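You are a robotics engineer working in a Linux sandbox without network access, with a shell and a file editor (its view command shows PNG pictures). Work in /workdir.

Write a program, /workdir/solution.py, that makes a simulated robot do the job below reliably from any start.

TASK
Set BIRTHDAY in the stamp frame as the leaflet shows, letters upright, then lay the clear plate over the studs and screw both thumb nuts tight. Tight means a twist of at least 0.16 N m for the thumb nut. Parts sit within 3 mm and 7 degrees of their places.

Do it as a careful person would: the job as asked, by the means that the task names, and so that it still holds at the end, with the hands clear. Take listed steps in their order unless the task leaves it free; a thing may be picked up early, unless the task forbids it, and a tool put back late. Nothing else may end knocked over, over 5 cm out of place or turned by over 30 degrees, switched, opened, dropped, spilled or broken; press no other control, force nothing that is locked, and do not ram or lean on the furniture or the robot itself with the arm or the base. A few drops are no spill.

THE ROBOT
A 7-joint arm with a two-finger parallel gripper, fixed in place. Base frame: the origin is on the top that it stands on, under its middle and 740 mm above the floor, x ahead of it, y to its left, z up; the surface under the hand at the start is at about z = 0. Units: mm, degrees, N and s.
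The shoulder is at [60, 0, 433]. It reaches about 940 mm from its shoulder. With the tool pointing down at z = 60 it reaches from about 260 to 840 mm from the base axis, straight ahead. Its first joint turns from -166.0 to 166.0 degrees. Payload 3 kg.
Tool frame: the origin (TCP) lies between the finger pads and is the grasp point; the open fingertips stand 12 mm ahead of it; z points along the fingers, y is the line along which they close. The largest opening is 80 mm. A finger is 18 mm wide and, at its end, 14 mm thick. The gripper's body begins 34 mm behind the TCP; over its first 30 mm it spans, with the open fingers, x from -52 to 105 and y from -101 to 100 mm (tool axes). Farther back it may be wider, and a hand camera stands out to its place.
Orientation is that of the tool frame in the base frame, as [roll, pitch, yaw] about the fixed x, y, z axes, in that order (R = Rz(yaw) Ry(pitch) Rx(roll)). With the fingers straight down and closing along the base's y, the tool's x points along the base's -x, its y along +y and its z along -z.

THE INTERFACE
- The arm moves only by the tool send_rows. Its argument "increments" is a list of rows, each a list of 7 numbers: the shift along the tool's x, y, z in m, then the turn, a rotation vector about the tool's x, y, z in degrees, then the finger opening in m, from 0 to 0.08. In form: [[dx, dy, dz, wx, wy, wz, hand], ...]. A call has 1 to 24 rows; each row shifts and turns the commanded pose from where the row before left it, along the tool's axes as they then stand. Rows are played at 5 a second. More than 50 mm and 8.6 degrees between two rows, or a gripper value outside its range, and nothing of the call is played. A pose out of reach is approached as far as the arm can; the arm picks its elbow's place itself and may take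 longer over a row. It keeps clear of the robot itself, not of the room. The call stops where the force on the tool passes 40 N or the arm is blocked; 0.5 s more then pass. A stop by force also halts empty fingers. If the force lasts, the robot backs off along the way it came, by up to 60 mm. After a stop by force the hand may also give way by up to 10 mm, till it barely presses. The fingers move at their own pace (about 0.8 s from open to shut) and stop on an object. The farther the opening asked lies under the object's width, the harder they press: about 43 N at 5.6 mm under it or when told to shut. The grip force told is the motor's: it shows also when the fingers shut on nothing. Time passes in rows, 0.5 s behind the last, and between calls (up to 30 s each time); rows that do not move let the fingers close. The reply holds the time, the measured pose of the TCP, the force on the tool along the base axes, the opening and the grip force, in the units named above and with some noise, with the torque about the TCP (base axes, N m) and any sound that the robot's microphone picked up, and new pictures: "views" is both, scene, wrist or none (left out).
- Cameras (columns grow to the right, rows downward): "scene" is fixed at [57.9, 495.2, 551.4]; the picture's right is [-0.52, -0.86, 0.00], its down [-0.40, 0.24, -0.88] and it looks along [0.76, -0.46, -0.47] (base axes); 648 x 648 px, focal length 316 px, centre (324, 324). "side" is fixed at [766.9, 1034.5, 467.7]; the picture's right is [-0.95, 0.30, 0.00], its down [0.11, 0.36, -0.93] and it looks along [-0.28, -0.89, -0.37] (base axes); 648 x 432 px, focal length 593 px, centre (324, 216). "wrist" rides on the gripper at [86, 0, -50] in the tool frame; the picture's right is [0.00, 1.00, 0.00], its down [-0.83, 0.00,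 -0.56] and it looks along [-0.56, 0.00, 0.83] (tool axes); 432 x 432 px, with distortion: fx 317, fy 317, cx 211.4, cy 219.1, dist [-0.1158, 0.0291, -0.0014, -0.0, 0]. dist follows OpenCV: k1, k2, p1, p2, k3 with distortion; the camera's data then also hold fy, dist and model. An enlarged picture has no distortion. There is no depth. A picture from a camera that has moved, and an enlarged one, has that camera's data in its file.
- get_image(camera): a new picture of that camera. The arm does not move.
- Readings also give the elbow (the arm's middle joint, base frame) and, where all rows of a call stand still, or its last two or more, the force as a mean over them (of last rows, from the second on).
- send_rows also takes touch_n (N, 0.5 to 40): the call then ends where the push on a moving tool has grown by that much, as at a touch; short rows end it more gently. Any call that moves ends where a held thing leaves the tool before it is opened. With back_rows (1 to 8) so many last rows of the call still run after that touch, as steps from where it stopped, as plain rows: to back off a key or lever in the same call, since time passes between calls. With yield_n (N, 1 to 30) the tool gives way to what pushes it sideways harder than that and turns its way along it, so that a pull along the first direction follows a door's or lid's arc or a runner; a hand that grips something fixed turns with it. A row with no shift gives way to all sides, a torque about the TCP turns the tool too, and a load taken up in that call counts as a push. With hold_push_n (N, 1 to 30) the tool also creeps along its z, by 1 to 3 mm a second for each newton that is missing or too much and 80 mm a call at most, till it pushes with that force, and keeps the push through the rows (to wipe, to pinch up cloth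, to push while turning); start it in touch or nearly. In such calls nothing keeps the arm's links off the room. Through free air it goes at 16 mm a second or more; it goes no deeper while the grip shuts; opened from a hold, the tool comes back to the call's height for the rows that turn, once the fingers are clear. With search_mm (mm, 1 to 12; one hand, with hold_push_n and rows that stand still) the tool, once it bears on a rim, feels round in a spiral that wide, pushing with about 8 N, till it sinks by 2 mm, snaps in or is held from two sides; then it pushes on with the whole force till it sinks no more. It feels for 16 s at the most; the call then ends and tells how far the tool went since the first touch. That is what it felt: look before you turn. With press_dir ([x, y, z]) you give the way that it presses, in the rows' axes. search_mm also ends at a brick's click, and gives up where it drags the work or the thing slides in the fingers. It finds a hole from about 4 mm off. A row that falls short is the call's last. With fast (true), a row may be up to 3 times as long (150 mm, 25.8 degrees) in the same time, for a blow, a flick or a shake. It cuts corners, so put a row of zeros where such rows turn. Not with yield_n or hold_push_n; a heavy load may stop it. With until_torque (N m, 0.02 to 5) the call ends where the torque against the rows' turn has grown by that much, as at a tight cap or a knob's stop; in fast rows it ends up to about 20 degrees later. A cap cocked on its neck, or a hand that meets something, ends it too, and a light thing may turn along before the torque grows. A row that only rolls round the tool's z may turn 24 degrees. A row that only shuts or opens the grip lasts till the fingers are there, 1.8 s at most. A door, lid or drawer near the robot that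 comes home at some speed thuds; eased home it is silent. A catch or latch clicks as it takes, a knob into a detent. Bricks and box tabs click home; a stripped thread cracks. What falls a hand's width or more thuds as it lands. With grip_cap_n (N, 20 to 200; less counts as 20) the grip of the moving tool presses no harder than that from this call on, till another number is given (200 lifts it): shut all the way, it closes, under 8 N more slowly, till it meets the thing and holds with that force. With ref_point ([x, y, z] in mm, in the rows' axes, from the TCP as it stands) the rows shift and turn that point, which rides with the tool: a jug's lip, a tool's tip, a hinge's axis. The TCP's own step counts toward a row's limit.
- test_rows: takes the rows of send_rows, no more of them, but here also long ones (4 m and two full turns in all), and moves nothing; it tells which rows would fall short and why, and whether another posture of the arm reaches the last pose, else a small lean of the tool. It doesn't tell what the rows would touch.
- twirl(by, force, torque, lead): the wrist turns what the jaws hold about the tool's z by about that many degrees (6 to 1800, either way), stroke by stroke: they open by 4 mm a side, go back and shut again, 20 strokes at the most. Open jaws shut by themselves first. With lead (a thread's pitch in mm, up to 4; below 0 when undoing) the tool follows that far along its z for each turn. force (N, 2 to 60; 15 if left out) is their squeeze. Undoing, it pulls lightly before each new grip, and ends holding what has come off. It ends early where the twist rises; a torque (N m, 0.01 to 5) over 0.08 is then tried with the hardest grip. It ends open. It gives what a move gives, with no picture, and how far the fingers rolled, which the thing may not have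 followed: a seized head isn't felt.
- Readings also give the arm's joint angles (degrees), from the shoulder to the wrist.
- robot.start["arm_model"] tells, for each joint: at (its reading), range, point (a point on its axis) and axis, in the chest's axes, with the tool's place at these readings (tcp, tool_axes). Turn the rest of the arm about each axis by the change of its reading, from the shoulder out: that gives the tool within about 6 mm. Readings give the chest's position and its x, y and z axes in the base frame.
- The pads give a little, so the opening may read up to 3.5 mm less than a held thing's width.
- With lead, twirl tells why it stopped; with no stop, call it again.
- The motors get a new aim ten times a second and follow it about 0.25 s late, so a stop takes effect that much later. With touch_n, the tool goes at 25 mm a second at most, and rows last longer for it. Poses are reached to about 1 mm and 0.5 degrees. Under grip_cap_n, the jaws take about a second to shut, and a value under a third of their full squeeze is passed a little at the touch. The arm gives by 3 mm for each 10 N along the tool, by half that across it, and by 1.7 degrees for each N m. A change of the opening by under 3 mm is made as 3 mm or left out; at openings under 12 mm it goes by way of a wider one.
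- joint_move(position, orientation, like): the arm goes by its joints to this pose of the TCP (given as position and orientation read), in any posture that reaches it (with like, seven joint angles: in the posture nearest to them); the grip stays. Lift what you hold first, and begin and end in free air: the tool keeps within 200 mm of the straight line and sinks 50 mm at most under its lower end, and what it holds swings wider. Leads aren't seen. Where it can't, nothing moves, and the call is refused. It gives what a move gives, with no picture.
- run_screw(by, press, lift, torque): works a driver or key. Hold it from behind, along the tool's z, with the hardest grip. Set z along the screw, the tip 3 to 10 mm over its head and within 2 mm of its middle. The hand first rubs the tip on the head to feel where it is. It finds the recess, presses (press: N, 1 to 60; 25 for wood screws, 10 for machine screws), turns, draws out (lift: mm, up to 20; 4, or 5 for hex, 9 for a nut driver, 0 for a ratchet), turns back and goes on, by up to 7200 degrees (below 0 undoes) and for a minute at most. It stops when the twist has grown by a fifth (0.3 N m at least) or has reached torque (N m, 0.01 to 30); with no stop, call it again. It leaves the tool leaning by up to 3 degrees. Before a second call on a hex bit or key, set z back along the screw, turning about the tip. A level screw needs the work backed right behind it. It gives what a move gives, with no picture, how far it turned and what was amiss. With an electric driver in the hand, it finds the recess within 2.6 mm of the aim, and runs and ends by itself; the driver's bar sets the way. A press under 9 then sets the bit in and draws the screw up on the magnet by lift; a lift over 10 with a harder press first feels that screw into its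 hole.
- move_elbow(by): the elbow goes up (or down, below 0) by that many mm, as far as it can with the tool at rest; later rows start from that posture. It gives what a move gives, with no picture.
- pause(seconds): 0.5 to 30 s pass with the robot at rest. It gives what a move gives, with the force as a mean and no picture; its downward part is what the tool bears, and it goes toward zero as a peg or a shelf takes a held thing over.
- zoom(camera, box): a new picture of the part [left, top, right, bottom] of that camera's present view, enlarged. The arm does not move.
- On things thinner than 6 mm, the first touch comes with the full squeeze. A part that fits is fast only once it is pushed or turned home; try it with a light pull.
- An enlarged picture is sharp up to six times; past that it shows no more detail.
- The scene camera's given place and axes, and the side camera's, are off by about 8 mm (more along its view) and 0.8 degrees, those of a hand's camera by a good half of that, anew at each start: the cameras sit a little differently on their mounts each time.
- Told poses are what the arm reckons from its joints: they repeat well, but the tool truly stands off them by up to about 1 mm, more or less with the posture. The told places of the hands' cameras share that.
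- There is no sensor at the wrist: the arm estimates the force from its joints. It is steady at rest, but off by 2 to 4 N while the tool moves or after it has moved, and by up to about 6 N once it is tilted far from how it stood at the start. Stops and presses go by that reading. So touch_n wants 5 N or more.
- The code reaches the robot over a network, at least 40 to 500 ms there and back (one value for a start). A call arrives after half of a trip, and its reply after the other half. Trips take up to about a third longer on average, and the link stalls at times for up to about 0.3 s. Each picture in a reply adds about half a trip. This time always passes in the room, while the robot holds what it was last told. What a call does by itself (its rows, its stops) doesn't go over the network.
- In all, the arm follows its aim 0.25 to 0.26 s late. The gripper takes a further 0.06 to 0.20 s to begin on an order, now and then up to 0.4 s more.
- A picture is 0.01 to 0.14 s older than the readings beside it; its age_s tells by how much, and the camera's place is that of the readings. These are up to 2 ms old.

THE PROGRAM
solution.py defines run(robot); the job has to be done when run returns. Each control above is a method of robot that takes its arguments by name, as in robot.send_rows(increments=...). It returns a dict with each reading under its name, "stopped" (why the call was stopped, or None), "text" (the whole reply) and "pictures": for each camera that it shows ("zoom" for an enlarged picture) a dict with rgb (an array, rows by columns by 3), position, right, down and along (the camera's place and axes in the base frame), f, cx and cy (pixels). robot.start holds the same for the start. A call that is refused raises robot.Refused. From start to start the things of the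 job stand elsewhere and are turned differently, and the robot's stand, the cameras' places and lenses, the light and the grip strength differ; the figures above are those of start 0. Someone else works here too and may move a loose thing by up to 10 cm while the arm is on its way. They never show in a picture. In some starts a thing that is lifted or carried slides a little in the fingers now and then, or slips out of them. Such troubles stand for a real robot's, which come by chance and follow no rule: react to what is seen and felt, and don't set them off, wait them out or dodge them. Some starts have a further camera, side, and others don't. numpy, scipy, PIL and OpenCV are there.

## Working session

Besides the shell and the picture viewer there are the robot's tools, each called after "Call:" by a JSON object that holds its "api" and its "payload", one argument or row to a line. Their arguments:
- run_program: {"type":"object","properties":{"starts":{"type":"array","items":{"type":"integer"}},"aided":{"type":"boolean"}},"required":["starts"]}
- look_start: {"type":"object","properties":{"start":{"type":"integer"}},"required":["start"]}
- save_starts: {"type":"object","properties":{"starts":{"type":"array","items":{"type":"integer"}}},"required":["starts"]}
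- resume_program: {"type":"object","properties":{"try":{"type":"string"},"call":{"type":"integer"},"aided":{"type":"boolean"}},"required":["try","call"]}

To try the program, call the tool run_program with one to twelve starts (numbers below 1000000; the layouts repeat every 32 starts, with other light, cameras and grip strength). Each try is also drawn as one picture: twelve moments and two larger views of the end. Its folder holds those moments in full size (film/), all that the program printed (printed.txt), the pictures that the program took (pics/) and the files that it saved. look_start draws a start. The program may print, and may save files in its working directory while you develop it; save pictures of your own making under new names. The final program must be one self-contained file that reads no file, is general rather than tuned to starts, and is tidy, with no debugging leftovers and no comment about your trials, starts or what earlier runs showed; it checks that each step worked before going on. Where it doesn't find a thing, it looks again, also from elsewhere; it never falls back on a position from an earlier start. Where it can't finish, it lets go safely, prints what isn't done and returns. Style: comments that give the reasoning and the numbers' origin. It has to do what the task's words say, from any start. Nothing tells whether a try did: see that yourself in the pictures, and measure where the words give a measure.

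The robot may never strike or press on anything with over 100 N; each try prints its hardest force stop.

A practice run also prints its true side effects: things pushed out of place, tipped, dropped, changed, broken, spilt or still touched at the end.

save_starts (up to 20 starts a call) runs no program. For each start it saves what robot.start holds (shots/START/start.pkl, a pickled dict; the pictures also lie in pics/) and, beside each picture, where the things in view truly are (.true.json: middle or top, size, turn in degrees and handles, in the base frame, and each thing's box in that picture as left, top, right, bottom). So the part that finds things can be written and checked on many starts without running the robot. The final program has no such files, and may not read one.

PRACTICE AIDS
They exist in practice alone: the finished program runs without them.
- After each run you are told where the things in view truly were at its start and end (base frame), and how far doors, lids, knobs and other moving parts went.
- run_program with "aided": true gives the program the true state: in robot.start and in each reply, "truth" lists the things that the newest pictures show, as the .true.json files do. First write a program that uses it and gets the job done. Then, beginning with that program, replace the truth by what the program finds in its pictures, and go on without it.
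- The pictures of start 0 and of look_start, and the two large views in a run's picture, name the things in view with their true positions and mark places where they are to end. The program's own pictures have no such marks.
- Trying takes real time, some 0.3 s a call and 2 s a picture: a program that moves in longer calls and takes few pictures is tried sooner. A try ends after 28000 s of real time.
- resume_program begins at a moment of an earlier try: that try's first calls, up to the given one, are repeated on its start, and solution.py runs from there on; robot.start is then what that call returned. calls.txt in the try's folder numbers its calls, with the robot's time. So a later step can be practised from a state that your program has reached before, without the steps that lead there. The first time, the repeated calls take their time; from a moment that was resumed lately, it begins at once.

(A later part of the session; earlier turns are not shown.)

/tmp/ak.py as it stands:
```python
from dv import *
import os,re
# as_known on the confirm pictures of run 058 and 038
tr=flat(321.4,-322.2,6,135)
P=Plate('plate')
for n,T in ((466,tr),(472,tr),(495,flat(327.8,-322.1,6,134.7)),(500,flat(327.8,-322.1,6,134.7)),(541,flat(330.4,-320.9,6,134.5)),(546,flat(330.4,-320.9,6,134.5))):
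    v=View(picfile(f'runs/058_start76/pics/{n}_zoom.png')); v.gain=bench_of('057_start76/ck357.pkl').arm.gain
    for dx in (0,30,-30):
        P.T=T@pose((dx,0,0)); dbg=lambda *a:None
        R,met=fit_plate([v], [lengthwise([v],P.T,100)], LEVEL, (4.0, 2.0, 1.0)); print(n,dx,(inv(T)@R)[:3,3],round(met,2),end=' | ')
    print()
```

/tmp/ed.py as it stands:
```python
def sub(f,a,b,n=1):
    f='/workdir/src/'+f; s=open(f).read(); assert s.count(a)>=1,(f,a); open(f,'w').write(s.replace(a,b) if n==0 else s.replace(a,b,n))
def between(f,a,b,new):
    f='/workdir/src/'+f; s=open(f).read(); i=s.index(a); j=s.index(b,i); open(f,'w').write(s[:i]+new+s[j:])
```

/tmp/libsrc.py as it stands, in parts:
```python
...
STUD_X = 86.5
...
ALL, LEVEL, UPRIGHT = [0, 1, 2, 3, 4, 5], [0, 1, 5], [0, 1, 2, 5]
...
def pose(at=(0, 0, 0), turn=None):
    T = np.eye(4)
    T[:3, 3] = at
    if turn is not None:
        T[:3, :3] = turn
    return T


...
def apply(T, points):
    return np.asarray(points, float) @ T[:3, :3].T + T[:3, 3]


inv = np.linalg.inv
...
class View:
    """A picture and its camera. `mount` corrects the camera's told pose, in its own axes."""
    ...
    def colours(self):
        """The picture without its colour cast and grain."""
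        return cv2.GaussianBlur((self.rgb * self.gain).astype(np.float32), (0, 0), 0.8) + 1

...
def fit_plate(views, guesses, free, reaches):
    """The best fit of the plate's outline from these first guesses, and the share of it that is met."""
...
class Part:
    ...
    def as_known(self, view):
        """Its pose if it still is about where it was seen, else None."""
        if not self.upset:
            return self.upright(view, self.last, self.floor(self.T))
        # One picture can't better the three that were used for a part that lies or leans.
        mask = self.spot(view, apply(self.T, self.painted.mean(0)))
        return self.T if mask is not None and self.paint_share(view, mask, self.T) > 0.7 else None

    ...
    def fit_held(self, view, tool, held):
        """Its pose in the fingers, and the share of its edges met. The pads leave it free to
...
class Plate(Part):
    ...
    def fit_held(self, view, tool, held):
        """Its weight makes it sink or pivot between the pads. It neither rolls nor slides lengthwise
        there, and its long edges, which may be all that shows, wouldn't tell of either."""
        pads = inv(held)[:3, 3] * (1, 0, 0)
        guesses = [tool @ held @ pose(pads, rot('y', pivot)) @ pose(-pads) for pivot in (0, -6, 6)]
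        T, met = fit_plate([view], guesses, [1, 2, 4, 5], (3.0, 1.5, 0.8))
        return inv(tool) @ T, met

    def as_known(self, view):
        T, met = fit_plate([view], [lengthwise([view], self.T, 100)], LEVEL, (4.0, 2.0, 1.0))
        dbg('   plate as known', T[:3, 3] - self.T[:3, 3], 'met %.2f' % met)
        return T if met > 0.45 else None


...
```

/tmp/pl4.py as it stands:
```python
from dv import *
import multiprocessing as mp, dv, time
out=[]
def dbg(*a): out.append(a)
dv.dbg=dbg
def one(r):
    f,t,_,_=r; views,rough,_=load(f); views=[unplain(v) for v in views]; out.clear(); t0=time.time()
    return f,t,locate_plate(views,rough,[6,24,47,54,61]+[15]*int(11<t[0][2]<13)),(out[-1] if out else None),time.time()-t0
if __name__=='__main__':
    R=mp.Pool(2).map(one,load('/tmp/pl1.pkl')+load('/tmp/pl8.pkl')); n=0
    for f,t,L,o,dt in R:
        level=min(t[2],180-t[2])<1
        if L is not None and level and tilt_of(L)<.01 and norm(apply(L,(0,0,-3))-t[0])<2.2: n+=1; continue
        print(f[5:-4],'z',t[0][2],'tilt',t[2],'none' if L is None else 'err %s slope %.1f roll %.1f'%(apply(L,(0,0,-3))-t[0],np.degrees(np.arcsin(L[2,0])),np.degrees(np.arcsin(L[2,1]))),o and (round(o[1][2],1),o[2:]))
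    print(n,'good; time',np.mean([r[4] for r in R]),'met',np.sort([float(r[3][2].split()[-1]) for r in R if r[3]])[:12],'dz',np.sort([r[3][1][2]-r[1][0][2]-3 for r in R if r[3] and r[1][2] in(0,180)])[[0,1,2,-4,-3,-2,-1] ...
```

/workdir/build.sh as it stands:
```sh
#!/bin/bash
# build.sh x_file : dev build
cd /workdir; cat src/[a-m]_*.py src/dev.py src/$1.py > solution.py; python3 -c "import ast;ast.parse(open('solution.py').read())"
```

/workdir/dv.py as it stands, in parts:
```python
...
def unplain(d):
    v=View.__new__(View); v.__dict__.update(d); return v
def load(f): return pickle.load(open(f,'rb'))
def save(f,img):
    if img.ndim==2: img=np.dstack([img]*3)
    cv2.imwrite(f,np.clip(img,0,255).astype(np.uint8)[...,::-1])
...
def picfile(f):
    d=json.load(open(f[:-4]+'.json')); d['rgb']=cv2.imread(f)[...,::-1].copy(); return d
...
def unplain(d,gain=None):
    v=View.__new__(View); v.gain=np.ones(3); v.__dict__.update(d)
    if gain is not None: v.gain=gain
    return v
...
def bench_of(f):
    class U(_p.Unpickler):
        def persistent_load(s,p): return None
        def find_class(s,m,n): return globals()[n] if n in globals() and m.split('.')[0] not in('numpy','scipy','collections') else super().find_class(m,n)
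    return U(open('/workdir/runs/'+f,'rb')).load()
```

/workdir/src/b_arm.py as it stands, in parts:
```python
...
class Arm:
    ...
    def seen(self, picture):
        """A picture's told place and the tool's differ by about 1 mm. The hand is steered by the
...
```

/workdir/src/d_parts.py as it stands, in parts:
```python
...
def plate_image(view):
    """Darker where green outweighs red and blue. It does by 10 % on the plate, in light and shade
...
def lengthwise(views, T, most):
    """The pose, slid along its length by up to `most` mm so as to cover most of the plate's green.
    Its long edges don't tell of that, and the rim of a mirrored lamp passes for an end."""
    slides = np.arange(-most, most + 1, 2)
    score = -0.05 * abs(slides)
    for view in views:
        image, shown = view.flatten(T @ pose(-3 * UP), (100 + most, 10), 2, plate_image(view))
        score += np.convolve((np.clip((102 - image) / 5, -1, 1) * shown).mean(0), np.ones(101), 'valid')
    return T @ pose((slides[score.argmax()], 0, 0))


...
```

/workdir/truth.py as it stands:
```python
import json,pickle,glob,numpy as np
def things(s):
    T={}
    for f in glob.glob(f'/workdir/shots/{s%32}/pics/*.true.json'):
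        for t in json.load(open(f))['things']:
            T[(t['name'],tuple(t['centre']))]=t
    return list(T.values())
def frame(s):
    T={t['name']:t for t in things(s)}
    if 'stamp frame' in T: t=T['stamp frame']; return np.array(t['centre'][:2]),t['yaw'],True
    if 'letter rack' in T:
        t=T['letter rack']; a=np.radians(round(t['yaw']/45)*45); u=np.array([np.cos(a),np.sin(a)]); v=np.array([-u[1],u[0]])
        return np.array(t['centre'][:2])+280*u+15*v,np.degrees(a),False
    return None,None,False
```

View /workdir/pics/a.png

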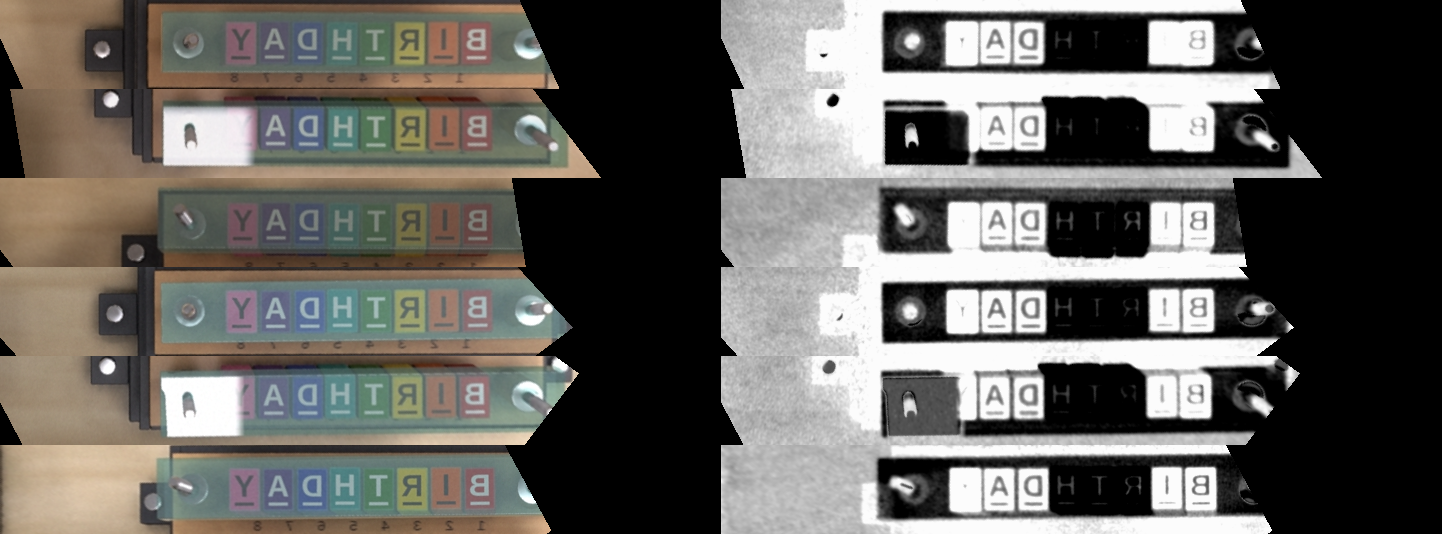

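```bash
cd /workdir && export PYTHONPATH=/workdir:/tmp:$PYTHONPATH && python - <<'E'
from ed import *
sub('d_parts.py',"""(100 + most, 10), 2, plate_image(view))
        score += np.convolve((np.clip((102 - image) / 5, -1, 1) * shown).mean(0), np.ones(101), 'valid')
""","""(100 + most, 16), 2, plate_image(view))
        # Over the letters only its margins are green.
        green = np.percentile(np.clip((102 - image) / 5, -1, 1) * shown, 85, 0)
        score += np.convolve(green, np.ones(101), 'valid')
""")
E
python /tmp/ak.py; (timeout 500 python /tmp/pl4.py > /tmp/pl4_new.txt; cut -c1-170 /tmp/pl4_new.txt)
cat > /tmp/ak2.py <<'E'
from dv import *
import os,re,json
# every confirm picture of the plate in the dev runs, against the truth at the start
n=0; out=[]
for d in sorted(glob.glob('runs/0[3-5]*/log.txt')):
    L=open(d).read().split('\n'); d=d[:-7]
    for i,l in enumerate(L):
        if 'plate as known' in l: print(d,L[i-1][:30],os.path.exists(d+'pics/%03d_zoom.png'%int(L[i-1].split()[1])),[f for f in os.listdir(d) if f.startswith('ck')][:0]); break
E
python /tmp/ak2.py | tail -16
```

```text
466 0 [5.27 1.92 0.  ] 0.84 | 466 30 [5.27 1.92 0.  ] 0.84 | 466 -30 [5.27 1.92 0.  ] 0.84 | 
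472 0 [4.82 2.01 0.  ] 0.71 | 472 30 [4.82 2.01 0.  ] 0.71 | 472 -30 [4.82 2.01 0.  ] 0.71 | 
495 0 [6.39 2.01 0.  ] 0.74 | 495 30 [6.39 2.01 0.  ] 0.74 | 495 -30 [6.39 2.01 0.  ] 0.74 | 
500 0 [5.32 1.74 0.  ] 0.69 | 500 30 [5.32 1.74 0.  ] 0.69 | 500 -30 [5.32 1.74 0.  ] 0.69 | 
541 0 [4.97 2.12 0.  ] 0.83 | 541 30 [4.97 2.12 0.  ] 0.83 | 541 -30 [4.97 2.12 0.  ] 0.83 | 
546 0 [3.46 2.37 0.  ] 0.71 | 546 30 [3.46 2.37 0.  ] 0.71 | 546 -30 [3.46 2.37 0.  ] 0.71 | 
036_start1/plate1871 z 8.0 tilt 21.0 err [1.01 1.26 0.19] slope 0.1 roll -22.0 (np.float64(11.0), ('yaw 44.8 tilt 22.0 green 0.99 met 0.90', 3))
036_start1/plate1895 z 7.0 tilt 18.0 err [0.2  0.76 1.17] slope 0.1 roll -19.5 (np.float64(11.0), ('yaw 45.1 tilt 19.5 green 0.99 met 0.91', 3))
036_start16/plate1100 z 29.0 tilt 5.0 err [0.79 0.84 0.32] slope -4.3 roll -1.8 (np.float64(32.3), ('yaw 43.8 tilt 4.7 green 0.97 met 0.88', 3))
036_start16/plate1459 z 6.0 tilt 168.0 err [1.16 0.35 1.37] slope -0.2 roll 13.7 (np.float64(10.3), ('yaw 45.6 tilt 13.7 green 0.99 met 0.93', 3))
036_start21/plate281 z 6.0 tilt 8.0 err [-0.94  1.36  0.85] slope -0.7 roll 7.5 (np.float64(9.8), ('yaw 36.3 tilt 7.6 green 1.00 met 0.87', 3))
036_start30/plate349 z 22.0 tilt 11.0 err [ 0.28 -0.6   0.66] slope -11.0 roll 0.7 (np.float64(25.6), ('yaw 89.3 tilt 11.0 green 0.96 met 0.90', 3))
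036_start30/plate491 z 6.0 tilt 13.0 err [-0.33 -0.17  1.61] slope -0.4 roll 15.0 (np.float64(10.5), ('yaw 89.2 tilt 15.0 green 0.99 met 0.88', 3))
036_start4/plate690 z 15.0 tilt 90.0 err [ 5.87 -6.54 15.29] slope -0.6 roll -26.0 (np.float64(33.0), ('yaw 47.0 tilt 26.0 green 0.51 met 0.64', 3))
038_start44/plate419 z 20.0 tilt 3.0 err [0.34 0.24 0.66] slope 3.3 roll -3.5 (np.float64(23.7), ('yaw 125.5 tilt 4.8 green 0.99 met 0.82', 3))
038_start53/plate623 z 41.0 tilt 50.0 none (np.float64(34.3), ('yaw 44.9 tilt 46.3 green 0.55 met 0.38', 3))
038_start53/plate638 z 41.0 tilt 50.0 none (np.float64(34.0), ('yaw 44.8 tilt 12.3 green 0.60 met 0.49', 3))
038_start53/plate653 z 41.0 tilt 50.0 none (np.float64(30.0), ('yaw 45.0 tilt 78.6 green 0.73 met 0.44', 3))
038_start60/plate362 z 15.0 tilt 10.0 err [-1.21  0.43  1.05] slope 5.9 roll -11.5 (np.float64(19.0), ('yaw 144.8 tilt 13.0 green 0.99 met 0.95', 3))
90 good; time 1.7289096730426676 met [0.38 0.44 0.49 0.64 0.64 0.67 0.7  0.72 0.72 0.73 0.73 0.74] dz [0. 0. 0. 0. 0. 0. 0.]
runs/039_start55/    . 354 zoom False []
runs/039_start58/    . 407 zoom False []
runs/039_start63/    . 313 zoom False []
runs/057_start76/    . 360 zoom False []
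runs/057_start77/    . 306 zoom False []
runs/057_start78/    . 287 zoom False []
runs/057_start79/    . 276 zoom False []
runs/057_start80/    . 332 zoom False []
runs/057_start81/    . 278 zoom False []
runs/057_start82/    . 376 zoom True []
runs/057_start83/    . 356 zoom False []
runs/057_start84/    . 276 zoom False []
runs/057_start85/    . 423 zoom False []
runs/057_start86/    . 313 zoom False []
runs/057_start87/    . 318 zoom False []
runs/058_start76/    . 361 zoom False []
```

```bash
cd /workdir && export PYTHONPATH=/workdir:/tmp:$PYTHONPATH && grep -n "def seen" -A16 src/b_arm.py; cat > /tmp/ak2.py <<'E'
from dv import *
import os,re,json,dv
res=[]
dv.dbg=lambda *a: res.append(a)
for d in sorted(glob.glob('runs/03[5-9]*/log.txt')+glob.glob('runs/057*/log.txt')):
    L=open(d).read().split('\n'); d=d[:-7]
    if any('RESTORED' in l for l in L): continue
    Z=sorted(glob.glob(d+'pics/*_zoom.png'),key=lambda f:int(os.path.basename(f).split('_')[0])); k=-1; n=0
    for i,l in enumerate(L):
        if l.startswith('   .'):
            n=int(l.split()[1]); k+=l.split()[2]=='zoom'
        if 'plate as known' in l:
            cks=[int(f[2:-4]) for f in os.listdir(d) if f.startswith('ck') and int(f[2:-4])<n]
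            try: b=bench_of(d[5:]+'ck%d.pkl'%max(cks))
            except Exception as e: print(d,e); break
            if b.plate.T is None or k>=len(Z): break
            pic=picfile(Z[k]); arm=b.arm; arm.T=View(pic).told@inv(arm.camera); arm.gap=48
            v=arm.seen(pic); T0=b.plate.T.copy(); o=[]
            for dx in (0,40,-40):
                b.plate.T=T0@pose((dx,0,0)); T=b.plate.as_known(v); o.append((None if T is None else (T-T0)[:2,3],res[-1][-1]))
            print(d[5:],l[17:50],'->',*o[0],'|',o[1][0],o[2][0]); break
E
python /tmp/ak2.py
```

```text
318:    def seen(self, picture):
319-        """A picture's told place and the tool's differ by about 1 mm. The hand is steered by the
320-        tool's, so the camera's is reckoned from that."""
321-        view = View(picture)
322-        view.told[:3, 3] = self.T[:3, 3] + view.told[:3, :3] @ self.camera[:3, :3].T @ self.camera[:3, 3]
323-        view.T = view.told @ self.mount
324-        view.gain = self.gain
325-        for side in (-1, 1):
326-            for body in finger_corners(self.gap, side, 0.7 if self.calibrated else 5.0):
327-                view.hidden |= view.outline(apply(self.T, body))
328-        return view
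329-
330-    @property
331-    def calibrated(self):
332-        return not np.array_equal(self.mount, np.eye(4))
333-
334-    def picture(self):
038_start32/  [0.24 0.12 0.  ] met 0.97 -> [0.32 0.56] met 0.93 | [0.32 0.56] [0.32 0.56]
038_start36/  [-34.55 -34.56   0.  ] met 0.92 -> [1.62 0.23] met 0.94 | [1.62 0.23] [1.62 0.23]
038_start43/  [ 0.34 -0.18  0.  ] met 0.96 -> [-0.7  -0.61] met 0.96 | [-0.7  -0.61] [-0.7  -0.61]
038_start44/  [0.13 0.11 0.  ] met 0.99 -> [0.6  0.35] met 0.98 | [0.6  0.35] [0.6  0.35]
038_start52/  [-0.01  0.4   0.  ] met 0.97 -> [0.7  0.53] met 0.96 | [0.7  0.53] [0.7  0.53]
038_start53/  [0.56 0.25 0.  ] met 0.98 -> [0.53 0.81] met 0.97 | [0.53 0.81] [0.53 0.81]
038_start58/  [-0.06  0.29  0.  ] met 0.96 -> [-0.24  0.74] met 0.96 | [-0.24  0.74] [-0.24  0.74]
038_start60/  [-0.98 -0.32  0.  ] met 0.98 -> [-1.23  0.31] met 0.98 | [-1.23  0.31] [-1.23  0.31]
038_start62/  [-0.33  0.25  0.  ] met 0.99 -> [-0.37 -0.32] met 0.79 | [-0.37 -0.32] [-0.37 -0.32]
038_start63/  [-0.25  0.16  0.  ] met 0.97 -> [-1.04  0.28] met 0.95 | [-1.04  0.28] [-1.04  0.28]
039_start34/  [0.14 0.23 0.  ] met 0.99 -> [-0.08  0.92] met 0.97 | [-0.08  0.92] [-0.08  0.92]
039_start37/  [0.13 0.56 0.  ] met 0.96 -> [0.34 0.51] met 0.95 | [0.34 0.51] [0.34 0.51]
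039_start41/  [-0.79  0.79  0.  ] met 0.96 -> [-0.15  0.69] met 0.92 | [-0.15  0.69] [-0.15  0.69]
039_start43/  [ 0.41 -0.08  0.  ] met 0.95 -> [-0.11 -0.11] met 0.95 | [-0.1  -0.11] [-0.11 -0.11]
039_start45/  [ 0.06 -0.32  0.  ] met 0.97 -> [-0.51 -0.74] met 0.98 | [-0.51 -0.74] [-0.51 -0.74]
039_start47/  [0.53 0.25 0.  ] met 0.96 -> [-0.36  0.32] met 0.96 | [-0.36  0.32] [-0.36  0.32]
039_start49/  [ 0.14 -0.04  0.  ] met 0.96 -> [-0.7  0.5] met 0.97 | [-0.7  0.5] [-0.7  0.5]
039_start55/  [ 0.47 -0.    0.  ] met 0.97 -> [ 0.04 -0.77] met 0.94 | [ 0.04 -0.77] [ 0.04 -0.77]
039_start58/  [-0.1   0.23  0.  ] met 0.97 -> [-0.49  0.64] met 0.96 | [-0.49  0.64] [-0.49  0.64]
039_start63/  [0.26 0.29 0.  ] met 0.97 -> [-0.23  0.34] met 0.96 | [-0.23  0.34] [-0.23  0.34]
057_start76/  [-0.2   0.28  0.  ] met 0.98 -> [-0.58 -0.37] met 0.98 | [-0.58 -0.37] [-0.59 -0.36]
057_start77/  [-0.   -0.81  0.  ] met 0.96 -> [-0.63 -0.87] met 0.94 | [-0.63 -0.87] [-0.63 -0.87]
057_start78/  [0.15 0.63 0.  ] met 0.96 -> [-0.1   1.18] met 0.95 | [-0.1   1.18] [-0.1   1.18]
057_start79/  [ 0.12 -0.24  0.  ] met 0.97 -> [0.98 0.13] met 0.98 | [0.98 0.13] [0.98 0.13]
057_start80/  [0.18 0.01 0.  ] met 0.96 -> [-0.36  0.35] met 0.96 | [-0.36  0.35] [-0.36  0.35]
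057_start81/  [-0.5  -0.46  0.  ] met 0.99 -> [-0.26  0.16] met 0.99 | [-0.26  0.16] [-0.26  0.16]
057_start82/  [-0.53 -0.97  0.  ] met 0.89 -> [-1.15 -0.43] met 0.84 | [-1.15 -0.43] [-1.15 -0.43]
057_start83/  [-0.42 -0.69  0.  ] met 0.96 -> [0.02 0.14] met 0.96 | [0.02 0.14] [0.02 0.14]
057_start84/  [-0.12  0.26  0.  ] met 0.95 -> [0.13 0.74] met 0.95 | [0.13 0.74] [0.13 0.74]
057_start85/  [0.98 0.68 0.  ] met 0.97 -> [1.24 1.14] met 0.95 | [1.24 1.14] [1.24 1.14]
057_start86/  [-0.11  0.19  0.  ] met 0.96 -> [ 0.16 -0.54] met 0.94 | [ 0.16 -0.54] [ 0.16 -0.54]
057_start87/  [ 0.17 -0.27  0.  ] met 0.98 -> [0.14 0.69] met 0.95 | [0.14 0.69] [0.14 0.69]
```

```bash
cd /workdir && export PYTHONPATH=/workdir:/tmp:$PYTHONPATH && grep -n "plate_image\|green_share\|fit_plate" src/[a-m]_*.py | cut -c1-150; grep -n "held plate" runs/057_start82/log.txt; cat src/k_steps.py | sed -n 95,291p
```

```text
src/d_parts.py:211:def plate_image(view):
src/d_parts.py:231:def fit_plate(views, guesses, free, reaches):
src/d_parts.py:233:    images = [plate_image(view) for view in views]
src/d_parts.py:250:        image, shown = view.flatten(T @ pose(-3 * UP), (100 + most, 16), 2, plate_image(view))
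src/d_parts.py:260:    image, shown = view.flatten(pose(near - 3 * UP), (slack + 115, slack + 115), step, -plate_image(view) / 100)
src/d_parts.py:272:def green_share(view, T):
src/d_parts.py:275:    image, shown = view.flatten(T @ pose(-3 * UP), (96, 12), 2, plate_image(view))
src/d_parts.py:296:    T, _ = fit_plate(views, guesses, unrolled, (12.0, 8.0, 4.0, 2.0))
src/d_parts.py:297:    T, _ = fit_plate(views, [lengthwise(views, T, 72)], unrolled, (5.0, 2.5, 1.5))
src/d_parts.py:300:        T, _ = fit_plate(views, [flat(*T[:2, 3], top, yaw_of(T))], LEVEL, (2.5, 1.5))
src/d_parts.py:303:        T, _ = fit_plate(views, rolled, ALL, (6.0, 3.0, 1.5))
src/d_parts.py:305:    met = np.mean([fit_plate([view], [T], [0, 1, 2, 5], (2.5, 1.2))[1] for view in views])
src/d_parts.py:306:    green = np.mean([green_share(view, T) for view in views])
src/f_kinds.py:280:        T, met = fit_plate([view], guesses, [1, 2, 4, 5], (3.0, 1.5, 0.8))
src/f_kinds.py:284:        T, met = fit_plate([view], [lengthwise([view], self.T, 100)], LEVEL, (4.0, 2.0, 1.0))
src/k_steps.py:126:        T, met = fit_plate([view], [end.place.T], ALL, (4.0, 2.0, 1.0)) if view else (end.place.T, 0.0)
509:   held plate across -0.41 y -0.27 ray 0.54 pivot 0.0 met 0.72 


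def set_peg(bench, k):
    arm, peg = bench.arm, bench.pegs[k]
    goals = peg_places(bench.frame.T, k)
    end = carry(bench, fetch(bench, peg, goals), goals, 40)
    frame = measure_frame(bench, SOCKET_X[k])
    # The tip is 33 mm under the top; the stem's shoulder comes 1.5 mm after it.
    entry = PEG_HEIGHT - PEG_TOP
    lift = apply(inv(socket(bench.frame.T, k)), end.place.T[:3, 3])[2]
    feel_in(bench, socket(frame, k, entry) @ inv(peg.held), 2.5, 6, entry - lift)
    let_go(bench, end.opening)
    arm.rise(50)
    if not peg_is_seated(bench, k):
        raise Trouble('the %s is not seated' % peg.name)
    bench.mount(peg, socket(bench.frame.T, k))


# ---------------------------------------------------------------- the plate
def lay_plate(bench):
    arm, plate = bench.arm, bench.plate
    goals = [Place(0, bench.frame.T @ flat(0, 0, PLATE_TOP, turn)) for turn in plate.turns]
    end = carry(bench, fetch(bench, plate, goals), goals, 30)
    seat = measure_frame(bench, 0, 105) @ inv(bench.frame.T) @ end.place.T
    entry = STUD_TOP - COLLAR_TOP
    # Its holes take the studs' tips from 2 mm off. Caught on one stud, it sinks half way.
    feel_in(bench, shifted(seat, entry * UP) @ inv(plate.held), 3, entry - 2.5, entry + 1, 2)
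    let_go(bench, end.opening)
    arm.rise(70)
    for _ in looks(bench, end.place.T[:3, 3], 240):
        view = arm.zoom(apply(end.place.T, plate.points), 10)
        T, met = fit_plate([view], [end.place.T], ALL, (4.0, 2.0, 1.0)) if view else (end.place.T, 0.0)
        off = apply(inv(end.place.T) @ T, [(-STUD_X, 0, 0), (STUD_X, 0, 0)]) - [(-STUD_X, 0, 0), (STUD_X, 0, 0)]
        dbg('   laid', off.ravel(), 'met %.2f' % met)
        if met > 0.5 and abs(off).max() < 3:
            return bench.mount(plate, end.place.T)
    raise Trouble('the plate does not lie flat over both studs')


# ---------------------------------------------------------------- the nuts
TRAVEL = 6.1            # from where the stud's tip takes it; the thread's pitch is 1 mm
TIGHT = 0.16            # N m, as the task asks
# Measured twists in N m at which the pads slip on a nut: for each newton of squeeze, and how much
# more it is at 110 degrees a second. 30 N thus give 0.27 N m; the thread bears 0.36.
CLUTCH, QUICK_GAIN, NUT_SQUEEZE = 0.009, 0.03, 30


def nut_places(seat, lift, spans):
    return [Place(cost, seat @ flat(0, 0, lift, turn), span) for turn in Nut.turns for span, cost in spans]


def screwed(T, angle, room):
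    """A nut's pose after that many degrees clockwise, with `room` mm left to its seat."""
    return T @ flat(0, 0, -min(angle / 360, room), -angle)


def strokes(bench, nut, seat):
    """The grasp and the stance for turning a nut on that seat, or None. Long strokes save time."""
    spans = ((90, 0.5), (135, 0.2), (180, 0))
    # Where the wrist is about straight, the forearm takes half of each roll, and has less room for it.
    straight = abs(nominal_joints(pose(seat[:3, 3], hand(0)))[5]) < 15
    places = nut_places(seat, 0, spans[:1] if straight else spans)
    return Planner(bench.room, nut, [grip for grip in nut.grasps if grip.tool[2, 2] < -0.6]).cheapest(places, places)


def start_nut(bench, nut, x):
    """Sets the nut on the stud's tip and turns it till the thread holds it."""
    arm = bench.arm
    goals = nut_places(bench.frame.T @ pose((x, 0, NUT_TOP)), TRAVEL, ((90, 0), (45, 0.7)))
    end = carry(bench, fetch(bench, nut, goals), goals, 20)
    tip = pose(apply(measure_frame(bench, x), (x, 0, STUD_TOP + 14)), end.place.T[:3, :3])
    # The nut's boss first feels the tip's height, 5 mm beside the bore. The bore takes the tip from
    # 1.4 mm off, and the nut then sinks by 2.3 mm.
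    tool = tip @ inv(nut.held)
    arm.trim(shifted(tool, 3 * UP + 5 * tool[:3, 1]), 0.5)
    arm.feel_down(8, 7, (0, 8))
    dbg('   tip felt', arm.T[2, 3] - tool[2, 3], arm.stop)
    if arm.stop:
        tool = at_height(tool, arm.T[2, 3])
    arm.rise(tool[2, 3] + 2.5 - arm.T[2, 3])
    feel_in(bench, tool, 2, 1.6, 4.5, 1.4)
    # A third of a millimetre keeps a push of 1 N on it.
    T = shifted(pose((arm.T @ nut.held)[:3, 3], tip[:3, :3]), -0.3 * UP)
    arm.play([screwed(T, a, TRAVEL) @ inv(nut.held) for a in np.arange(7.5, end.place.span + 1, 7.5)])
    let_go(bench, end.opening)
    arm.rise(50)
    return T[:2, 3]


def nut_height(bench, seat):
    """How far a nut stands over this seat; None if there is none on the stud."""
    for _ in looks(bench, seat[:3, 3]):
        view = bench.arm.zoom(seat[:3, 3] + 3 * UP, 24)
        height = view and height_over(view, upright_nut(view, seat[:3, 3] + 3 * UP, 8), seat)
        if height is not None:
            return height
    return None


def released(arm, opening):
    """Opens the fingers and returns the force that they held. The told force drifts by 4 N as the
    arm moves, but is steady while only the fingers do."""
    arm.settle()
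    held = np.array(arm.reply['wrist_force'])
    arm.grip(opening)
    arm.settle()
    return held - arm.reply['wrist_force']


def tighten_nut(bench, nut, seat, left):
    """Screws the nut down the `left` mm to its seat, stroke by stroke. Returns the last twist.

    The arm's told twist drifts by more than is asked for, so the pads serve as a clutch: when the
    nut stalls they ride up its knurls, and the opening grows by up to 1.6 mm."""
    arm = bench.arm
    way = strokes(bench, nut, seat)
    if way is None:
        raise Trouble('the hand has no room to turn the ' + nut.name)
    stance, span, drift = way.start, way.start.place.span, np.zeros(3)
    dbg('STROKES span', span, 'lean %d' % tilt_of(stance.tool), 'tool in part', way.grasp.tool[:3, 3], 'opening', stance.opening, 'cost %.1f' % stance.cost, 'cpu %d' % _time.process_time())

    def tool(angle):
        room = max(left, 0)
        return shifted(screwed(shifted(stance.place.T, room * UP), angle, room) @ way.grasp.tool, drift * angle / span)

    def take():
        if not arm.trim(tool(0), 0.5):
            raise Trouble('the hand met something at the ' + nut.name)
        arm.grip(0, grip_cap_n=NUT_SQUEEZE)

    def turn(angles, **options):
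        if not 20 < arm.gap < 25 or not arm.play([tool(a) for a in angles], **options):
            raise Trouble('the %s does not turn as it should; the opening is %.1f mm' % (nut.name, arm.gap))

    def turn_till_slip():
        least = arm.gap
        for angle in range(15, span + 1, 15):
            turn([angle])
            least = min(least, arm.gap)
            if arm.gap > least + 0.5:
                return angle
        return None

    def go_back(angle):
        force = released(arm, stance.opening)
        arm.play([tool(a) for a in range(angle, -1, -15)])
        dbg('   stroke left %.2f' % left, angle, 'open', force, 'drift', drift)
        return force

    bench.travel(shifted(stance.tool, (left + 22) * UP), stance.opening)
    slip = None
    while slip is None:
        # Two turns are to spare, in case the thread took late.
        if left < -2:
            raise Trouble('the %s does not get tight' % nut.name)
        take()
        if left > span / 360:
            turn(range(15, span + 1, 15))
        else:
            slip = turn_till_slip()
        twist = CLUTCH * arm.reply['finger_force']
        force = go_back(slip or span)
        # The arm strays from its told way by up to 1 mm, and 7 N from the side would tip the frame
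        # in its holder. So the next stroke gives way by half of the arm's 0.15 mm a newton.
        drift = np.clip(drift + 0.075 * force * (1, 1, 0), -1.5, 1.5)
        left -= span / 360
    if twist < 1.5 * TIGHT:
        # A weak grip leaves little to spare. In a quick stroke the fingers have no time to give way.
        take()
        turn(np.arange(22.5, 91, 22.5), fast=True)
        arm.grip(stance.opening)
        twist += QUICK_GAIN
    arm.rise(50)
    return twist


def screw_nut(bench, nut, x):
    seat = bench.frame.T @ pose((x, 0, NUT_TOP))
    if x not in bench.started:
        bench.find(nut)
        # A nut that has fallen onto the stud's tip may be in the thread, and would lift the frame.
        on_stud = not nut.upset and norm((nut.last - seat[:3, 3])[:2]) < 4
        bench.started[x] = seat[:2, 3].copy() if on_stud else start_nut(bench, nut, x)
    seat[:2, 3] = bench.started[x]
    height = nut_height(bench, seat)
    if height is None:
        del bench.started[x]
        bench.put(nut, None)
        raise Trouble('the %s is not on its stud' % nut.name)
    bench.put(nut, seat)
    # The height is seen to about 1 mm.
    twist = tighten_nut(bench, nut, seat, np.clip(height + 1, 0, TRAVEL - 0.3))
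    height = nut_height(bench, seat)
    if height is None or height > 3.2:
        raise Trouble('the %s is tight, but not down on the plate' % nut.name)
    bench.mount(nut, seat)
    return twist
```

```bash
cd /workdir && export PYTHONPATH=/workdir:/tmp:$PYTHONPATH && cat > /tmp/ld.py <<'E'
from dv import *
import os,re,json,dv
new=dv.plate_image
def old(view):
    red, green, blue = cv2.split(view.colours())
    return 120 - 300 * np.clip((green - (red + blue) / 2) / (green + 12), 0, 0.12)
for d in sorted(glob.glob('runs/03[8-9]*/log.txt')+glob.glob('runs/057*/log.txt')):
    L=open(d).read().split('\n'); d=d[:-7]
    if any('RESTORED' in l for l in L): continue
    Z=sorted(glob.glob(d+'pics/*_zoom.png'),key=lambda f:int(os.path.basename(f).split('_')[0])); k=-1; n=0
    for i,l in enumerate(L):
        if l.startswith('   .'):
            n=int(l.split()[1]); k+=l.split()[2]=='zoom'
        if l.startswith('   laid'):
            cks=[int(f[2:-4]) for f in os.listdir(d) if f.startswith('ck') and int(f[2:-4])>=n]
            if not cks or min(cks)>n+1: continue
            b=bench_of(d[5:]+'ck%d.pkl'%min(cks))
            v=b.arm.seen(picfile(Z[k])); o=[]
            for f in (old,new):
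                dv.plate_image=f
                T,met=fit_plate([v],[b.plate.T],ALL,(4.,2.,1.)); off=apply(inv(b.plate.T)@T,[(-STUD_X,0,0),(STUD_X,0,0)])-[(-STUD_X,0,0),(STUD_X,0,0)]
                o.append('%.1f %.2f'%(abs(off).max(),met))
            print(d[5:],l[-8:],o,end=' ;  ')
print()
name,v,tool,h0,h1,gap=load('runs/057_start82/held385.pkl'); v=unplain(v)
for f in (old,new):
    dv.plate_image=f; print(Plate('p').fit_held(v,tool,h0)[1])
save('pics/a.png',np.hstack([cv2.resize(x,(450,450)) for x in (v.rgb,np.dstack([np.clip((new(v)-84)*7,0,255)]*3))]))
E
python /tmp/ld.py
```

```text
038_start32/ met 0.90 ['1.7 0.88', '1.8 0.83'] ;  038_start36/ met 0.88 ['2.7 0.84', '2.7 0.85'] ;  038_start44/ met 0.91 ['1.0 0.91', '1.0 0.83'] ;  038_start52/ met 0.86 ['1.4 0.84', '1.4 0.83'] ;  038_start60/ met 0.90 ['1.5 0.89', '1.5 0.89'] ;  039_start37/ met 0.93 ['0.9 0.93', '0.9 0.85'] ;  039_start41/ met 0.80 ['1.0 0.80', '1.0 0.79'] ;  039_start45/ met 0.88 ['1.6 0.88', '1.6 0.88'] ;  039_start47/ met 0.87 ['1.2 0.87', '1.2 0.87'] ;  039_start49/ met 0.88 ['2.2 0.88', '2.2 0.88'] ;  039_start55/ met 0.89 ['1.4 0.89', '1.4 0.89'] ;  039_start58/ met 0.90 ['1.6 0.90', '1.6 0.82'] ;  039_start63/ met 0.86 ['1.4 0.86', '1.5 0.80'] ;  057_start77/ met 0.85 ['2.1 0.85', '2.1 0.85'] ;  057_start78/ met 0.87 ['1.8 0.87', '1.8 0.87'] ;  057_start79/ met 0.87 ['1.3 0.87', '1.4 0.88'] ;  057_start80/ met 0.83 ['0.8 0.83', '0.8 0.82'] ;  057_start81/ met 0.89 ['0.7 0.89', '0.7 0.89'] ;  057_start82/ met 0.86 ['1.4 0.86', '1.4 0.87'] ;  057_start83/ met 0.88 ['2.1 0.88', '2.1 0.88'] ;  057_start84/ met 0.90 ['1.9 0.90', '2.0 0.84'] ;  057_start85/ met 0.85 ['2.0 0.85', '2.0 0.86'] ;  057_start86/ met 0.89 ['1.2 0.89', '1.2 0.83'] ;  057_start87/ met 0.90 ['1.3 0.90', '1.3 0.90'] ;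  
0.6228571428571429
0.5942857142857143
```

View /workdir/pics/a.png

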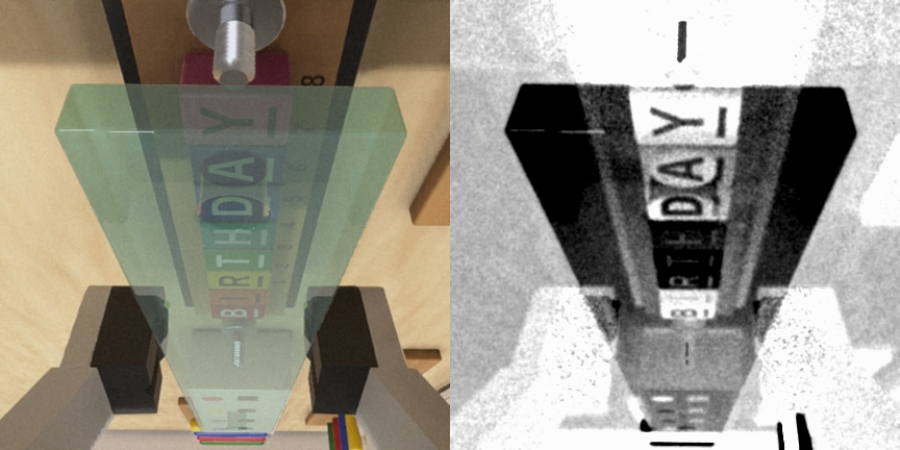

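```bash
cd /workdir && ./build.sh x_t2 && head -3 resume.txt | cut -c1-200; grep -c . resume.txt
```

```text
057_start76/ck357.pkl 582.0
057_start76/ck83.pkl 126.8
057_start77/ck302.pkl 490.6
61
```

Call:
{"api": "resume_program", "payload": {
  "try": "057_start76",
  "call": 357,
  "aided": true
}}

```text
start 76: the program ran to its end; ended at 706 s after 83 calls; force stops 0; side effects: none; picture: runs/059_start76/film.png
truly, at the start (base frame, mm): teal letter peg middle [382.0, -387.0, 17.0], turned -108.0 degrees; red letter peg middle [427.0, -354.0, 17.0], turned -161.0 degrees; pink letter peg middle [257.0, -241.0, 17.0], turned -109.0 degrees; green letter peg middle [60.0, -664.0, 17.0], turned 113.0 degrees; purple letter peg middle [216.0, -306.0, 17.0], turned -145.0 degrees; yellow letter peg middle [262.0, -341.0, 17.0], turned 129.0 degrees; orange letter peg middle [107.0, -190.0, 17.0], turned 24.0 degrees; blue letter peg middle [71.0, -435.0, 17.0], turned 80.0 degrees; clear clamp plate middle [61.0, -540.0, 21.0], turned 135.0 degrees; thumb nut middle [-44.0, -399.0, 16.0], turned -4.0 degrees; thumb nut middle [19.0, -407.0, 7.0], turned -146.0 degrees; clamp board middle [22.0, -501.0, 9.0], turned 135.0 degrees; grey letter peg middle [198.0, -513.0, 23.0], turned 135.0 degrees; birthday stamp leaflet middle [-162.0, -536.0, 133.0], turned 134.0 degrees; letter rack middle [221.0, -490.0, 9.0], turned 135.0 degrees; stamp frame middle [12.0, -302.0, 34.0], turned 135.0 degrees
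truly, at the end (base frame, mm): teal letter peg middle [7.0, -297.0, 25.0], turned 135.0 degrees; red letter peg middle [54.0, -345.0, 25.0], turned 135.0 degrees; pink letter peg middle [-29.0, -260.0, 25.0], turned 135.0 degrees; green letter peg middle [18.0, -309.0, 25.0], turned 135.0 degrees; purple letter peg middle [-18.0, -273.0, 25.0], turned 135.0 degrees; yellow letter peg middle [31.0, -321.0, 25.0], turned 134.0 degrees; orange letter peg middle [43.0, -333.0, 25.0], turned 135.0 degrees; blue letter peg middle [-6.0, -285.0, 25.0], turned 135.0 degrees; clear clamp plate middle [12.0, -304.0, 44.0], turned 135.0 degrees; thumb nut middle [-44.0, -399.0, 16.0], turned -4.0 degrees; thumb nut middle [19.0, -407.0, 7.0], turned -146.0 degrees; stamp frame middle [12.0, -303.0, 34.0], turned 135.0 degrees; clamp board middle [22.0, -501.0, 9.0], turned 135.0 degrees; grey letter peg middle [198.0, -513.0, 23.0], turned 135.0 degrees; letter rack middle [221.0, -490.0, 9.0], turned 135.0 degrees; birthday stamp leaflet middle [-162.0, -536.0, 133.0], turned 134.0 degrees
plate laid
```

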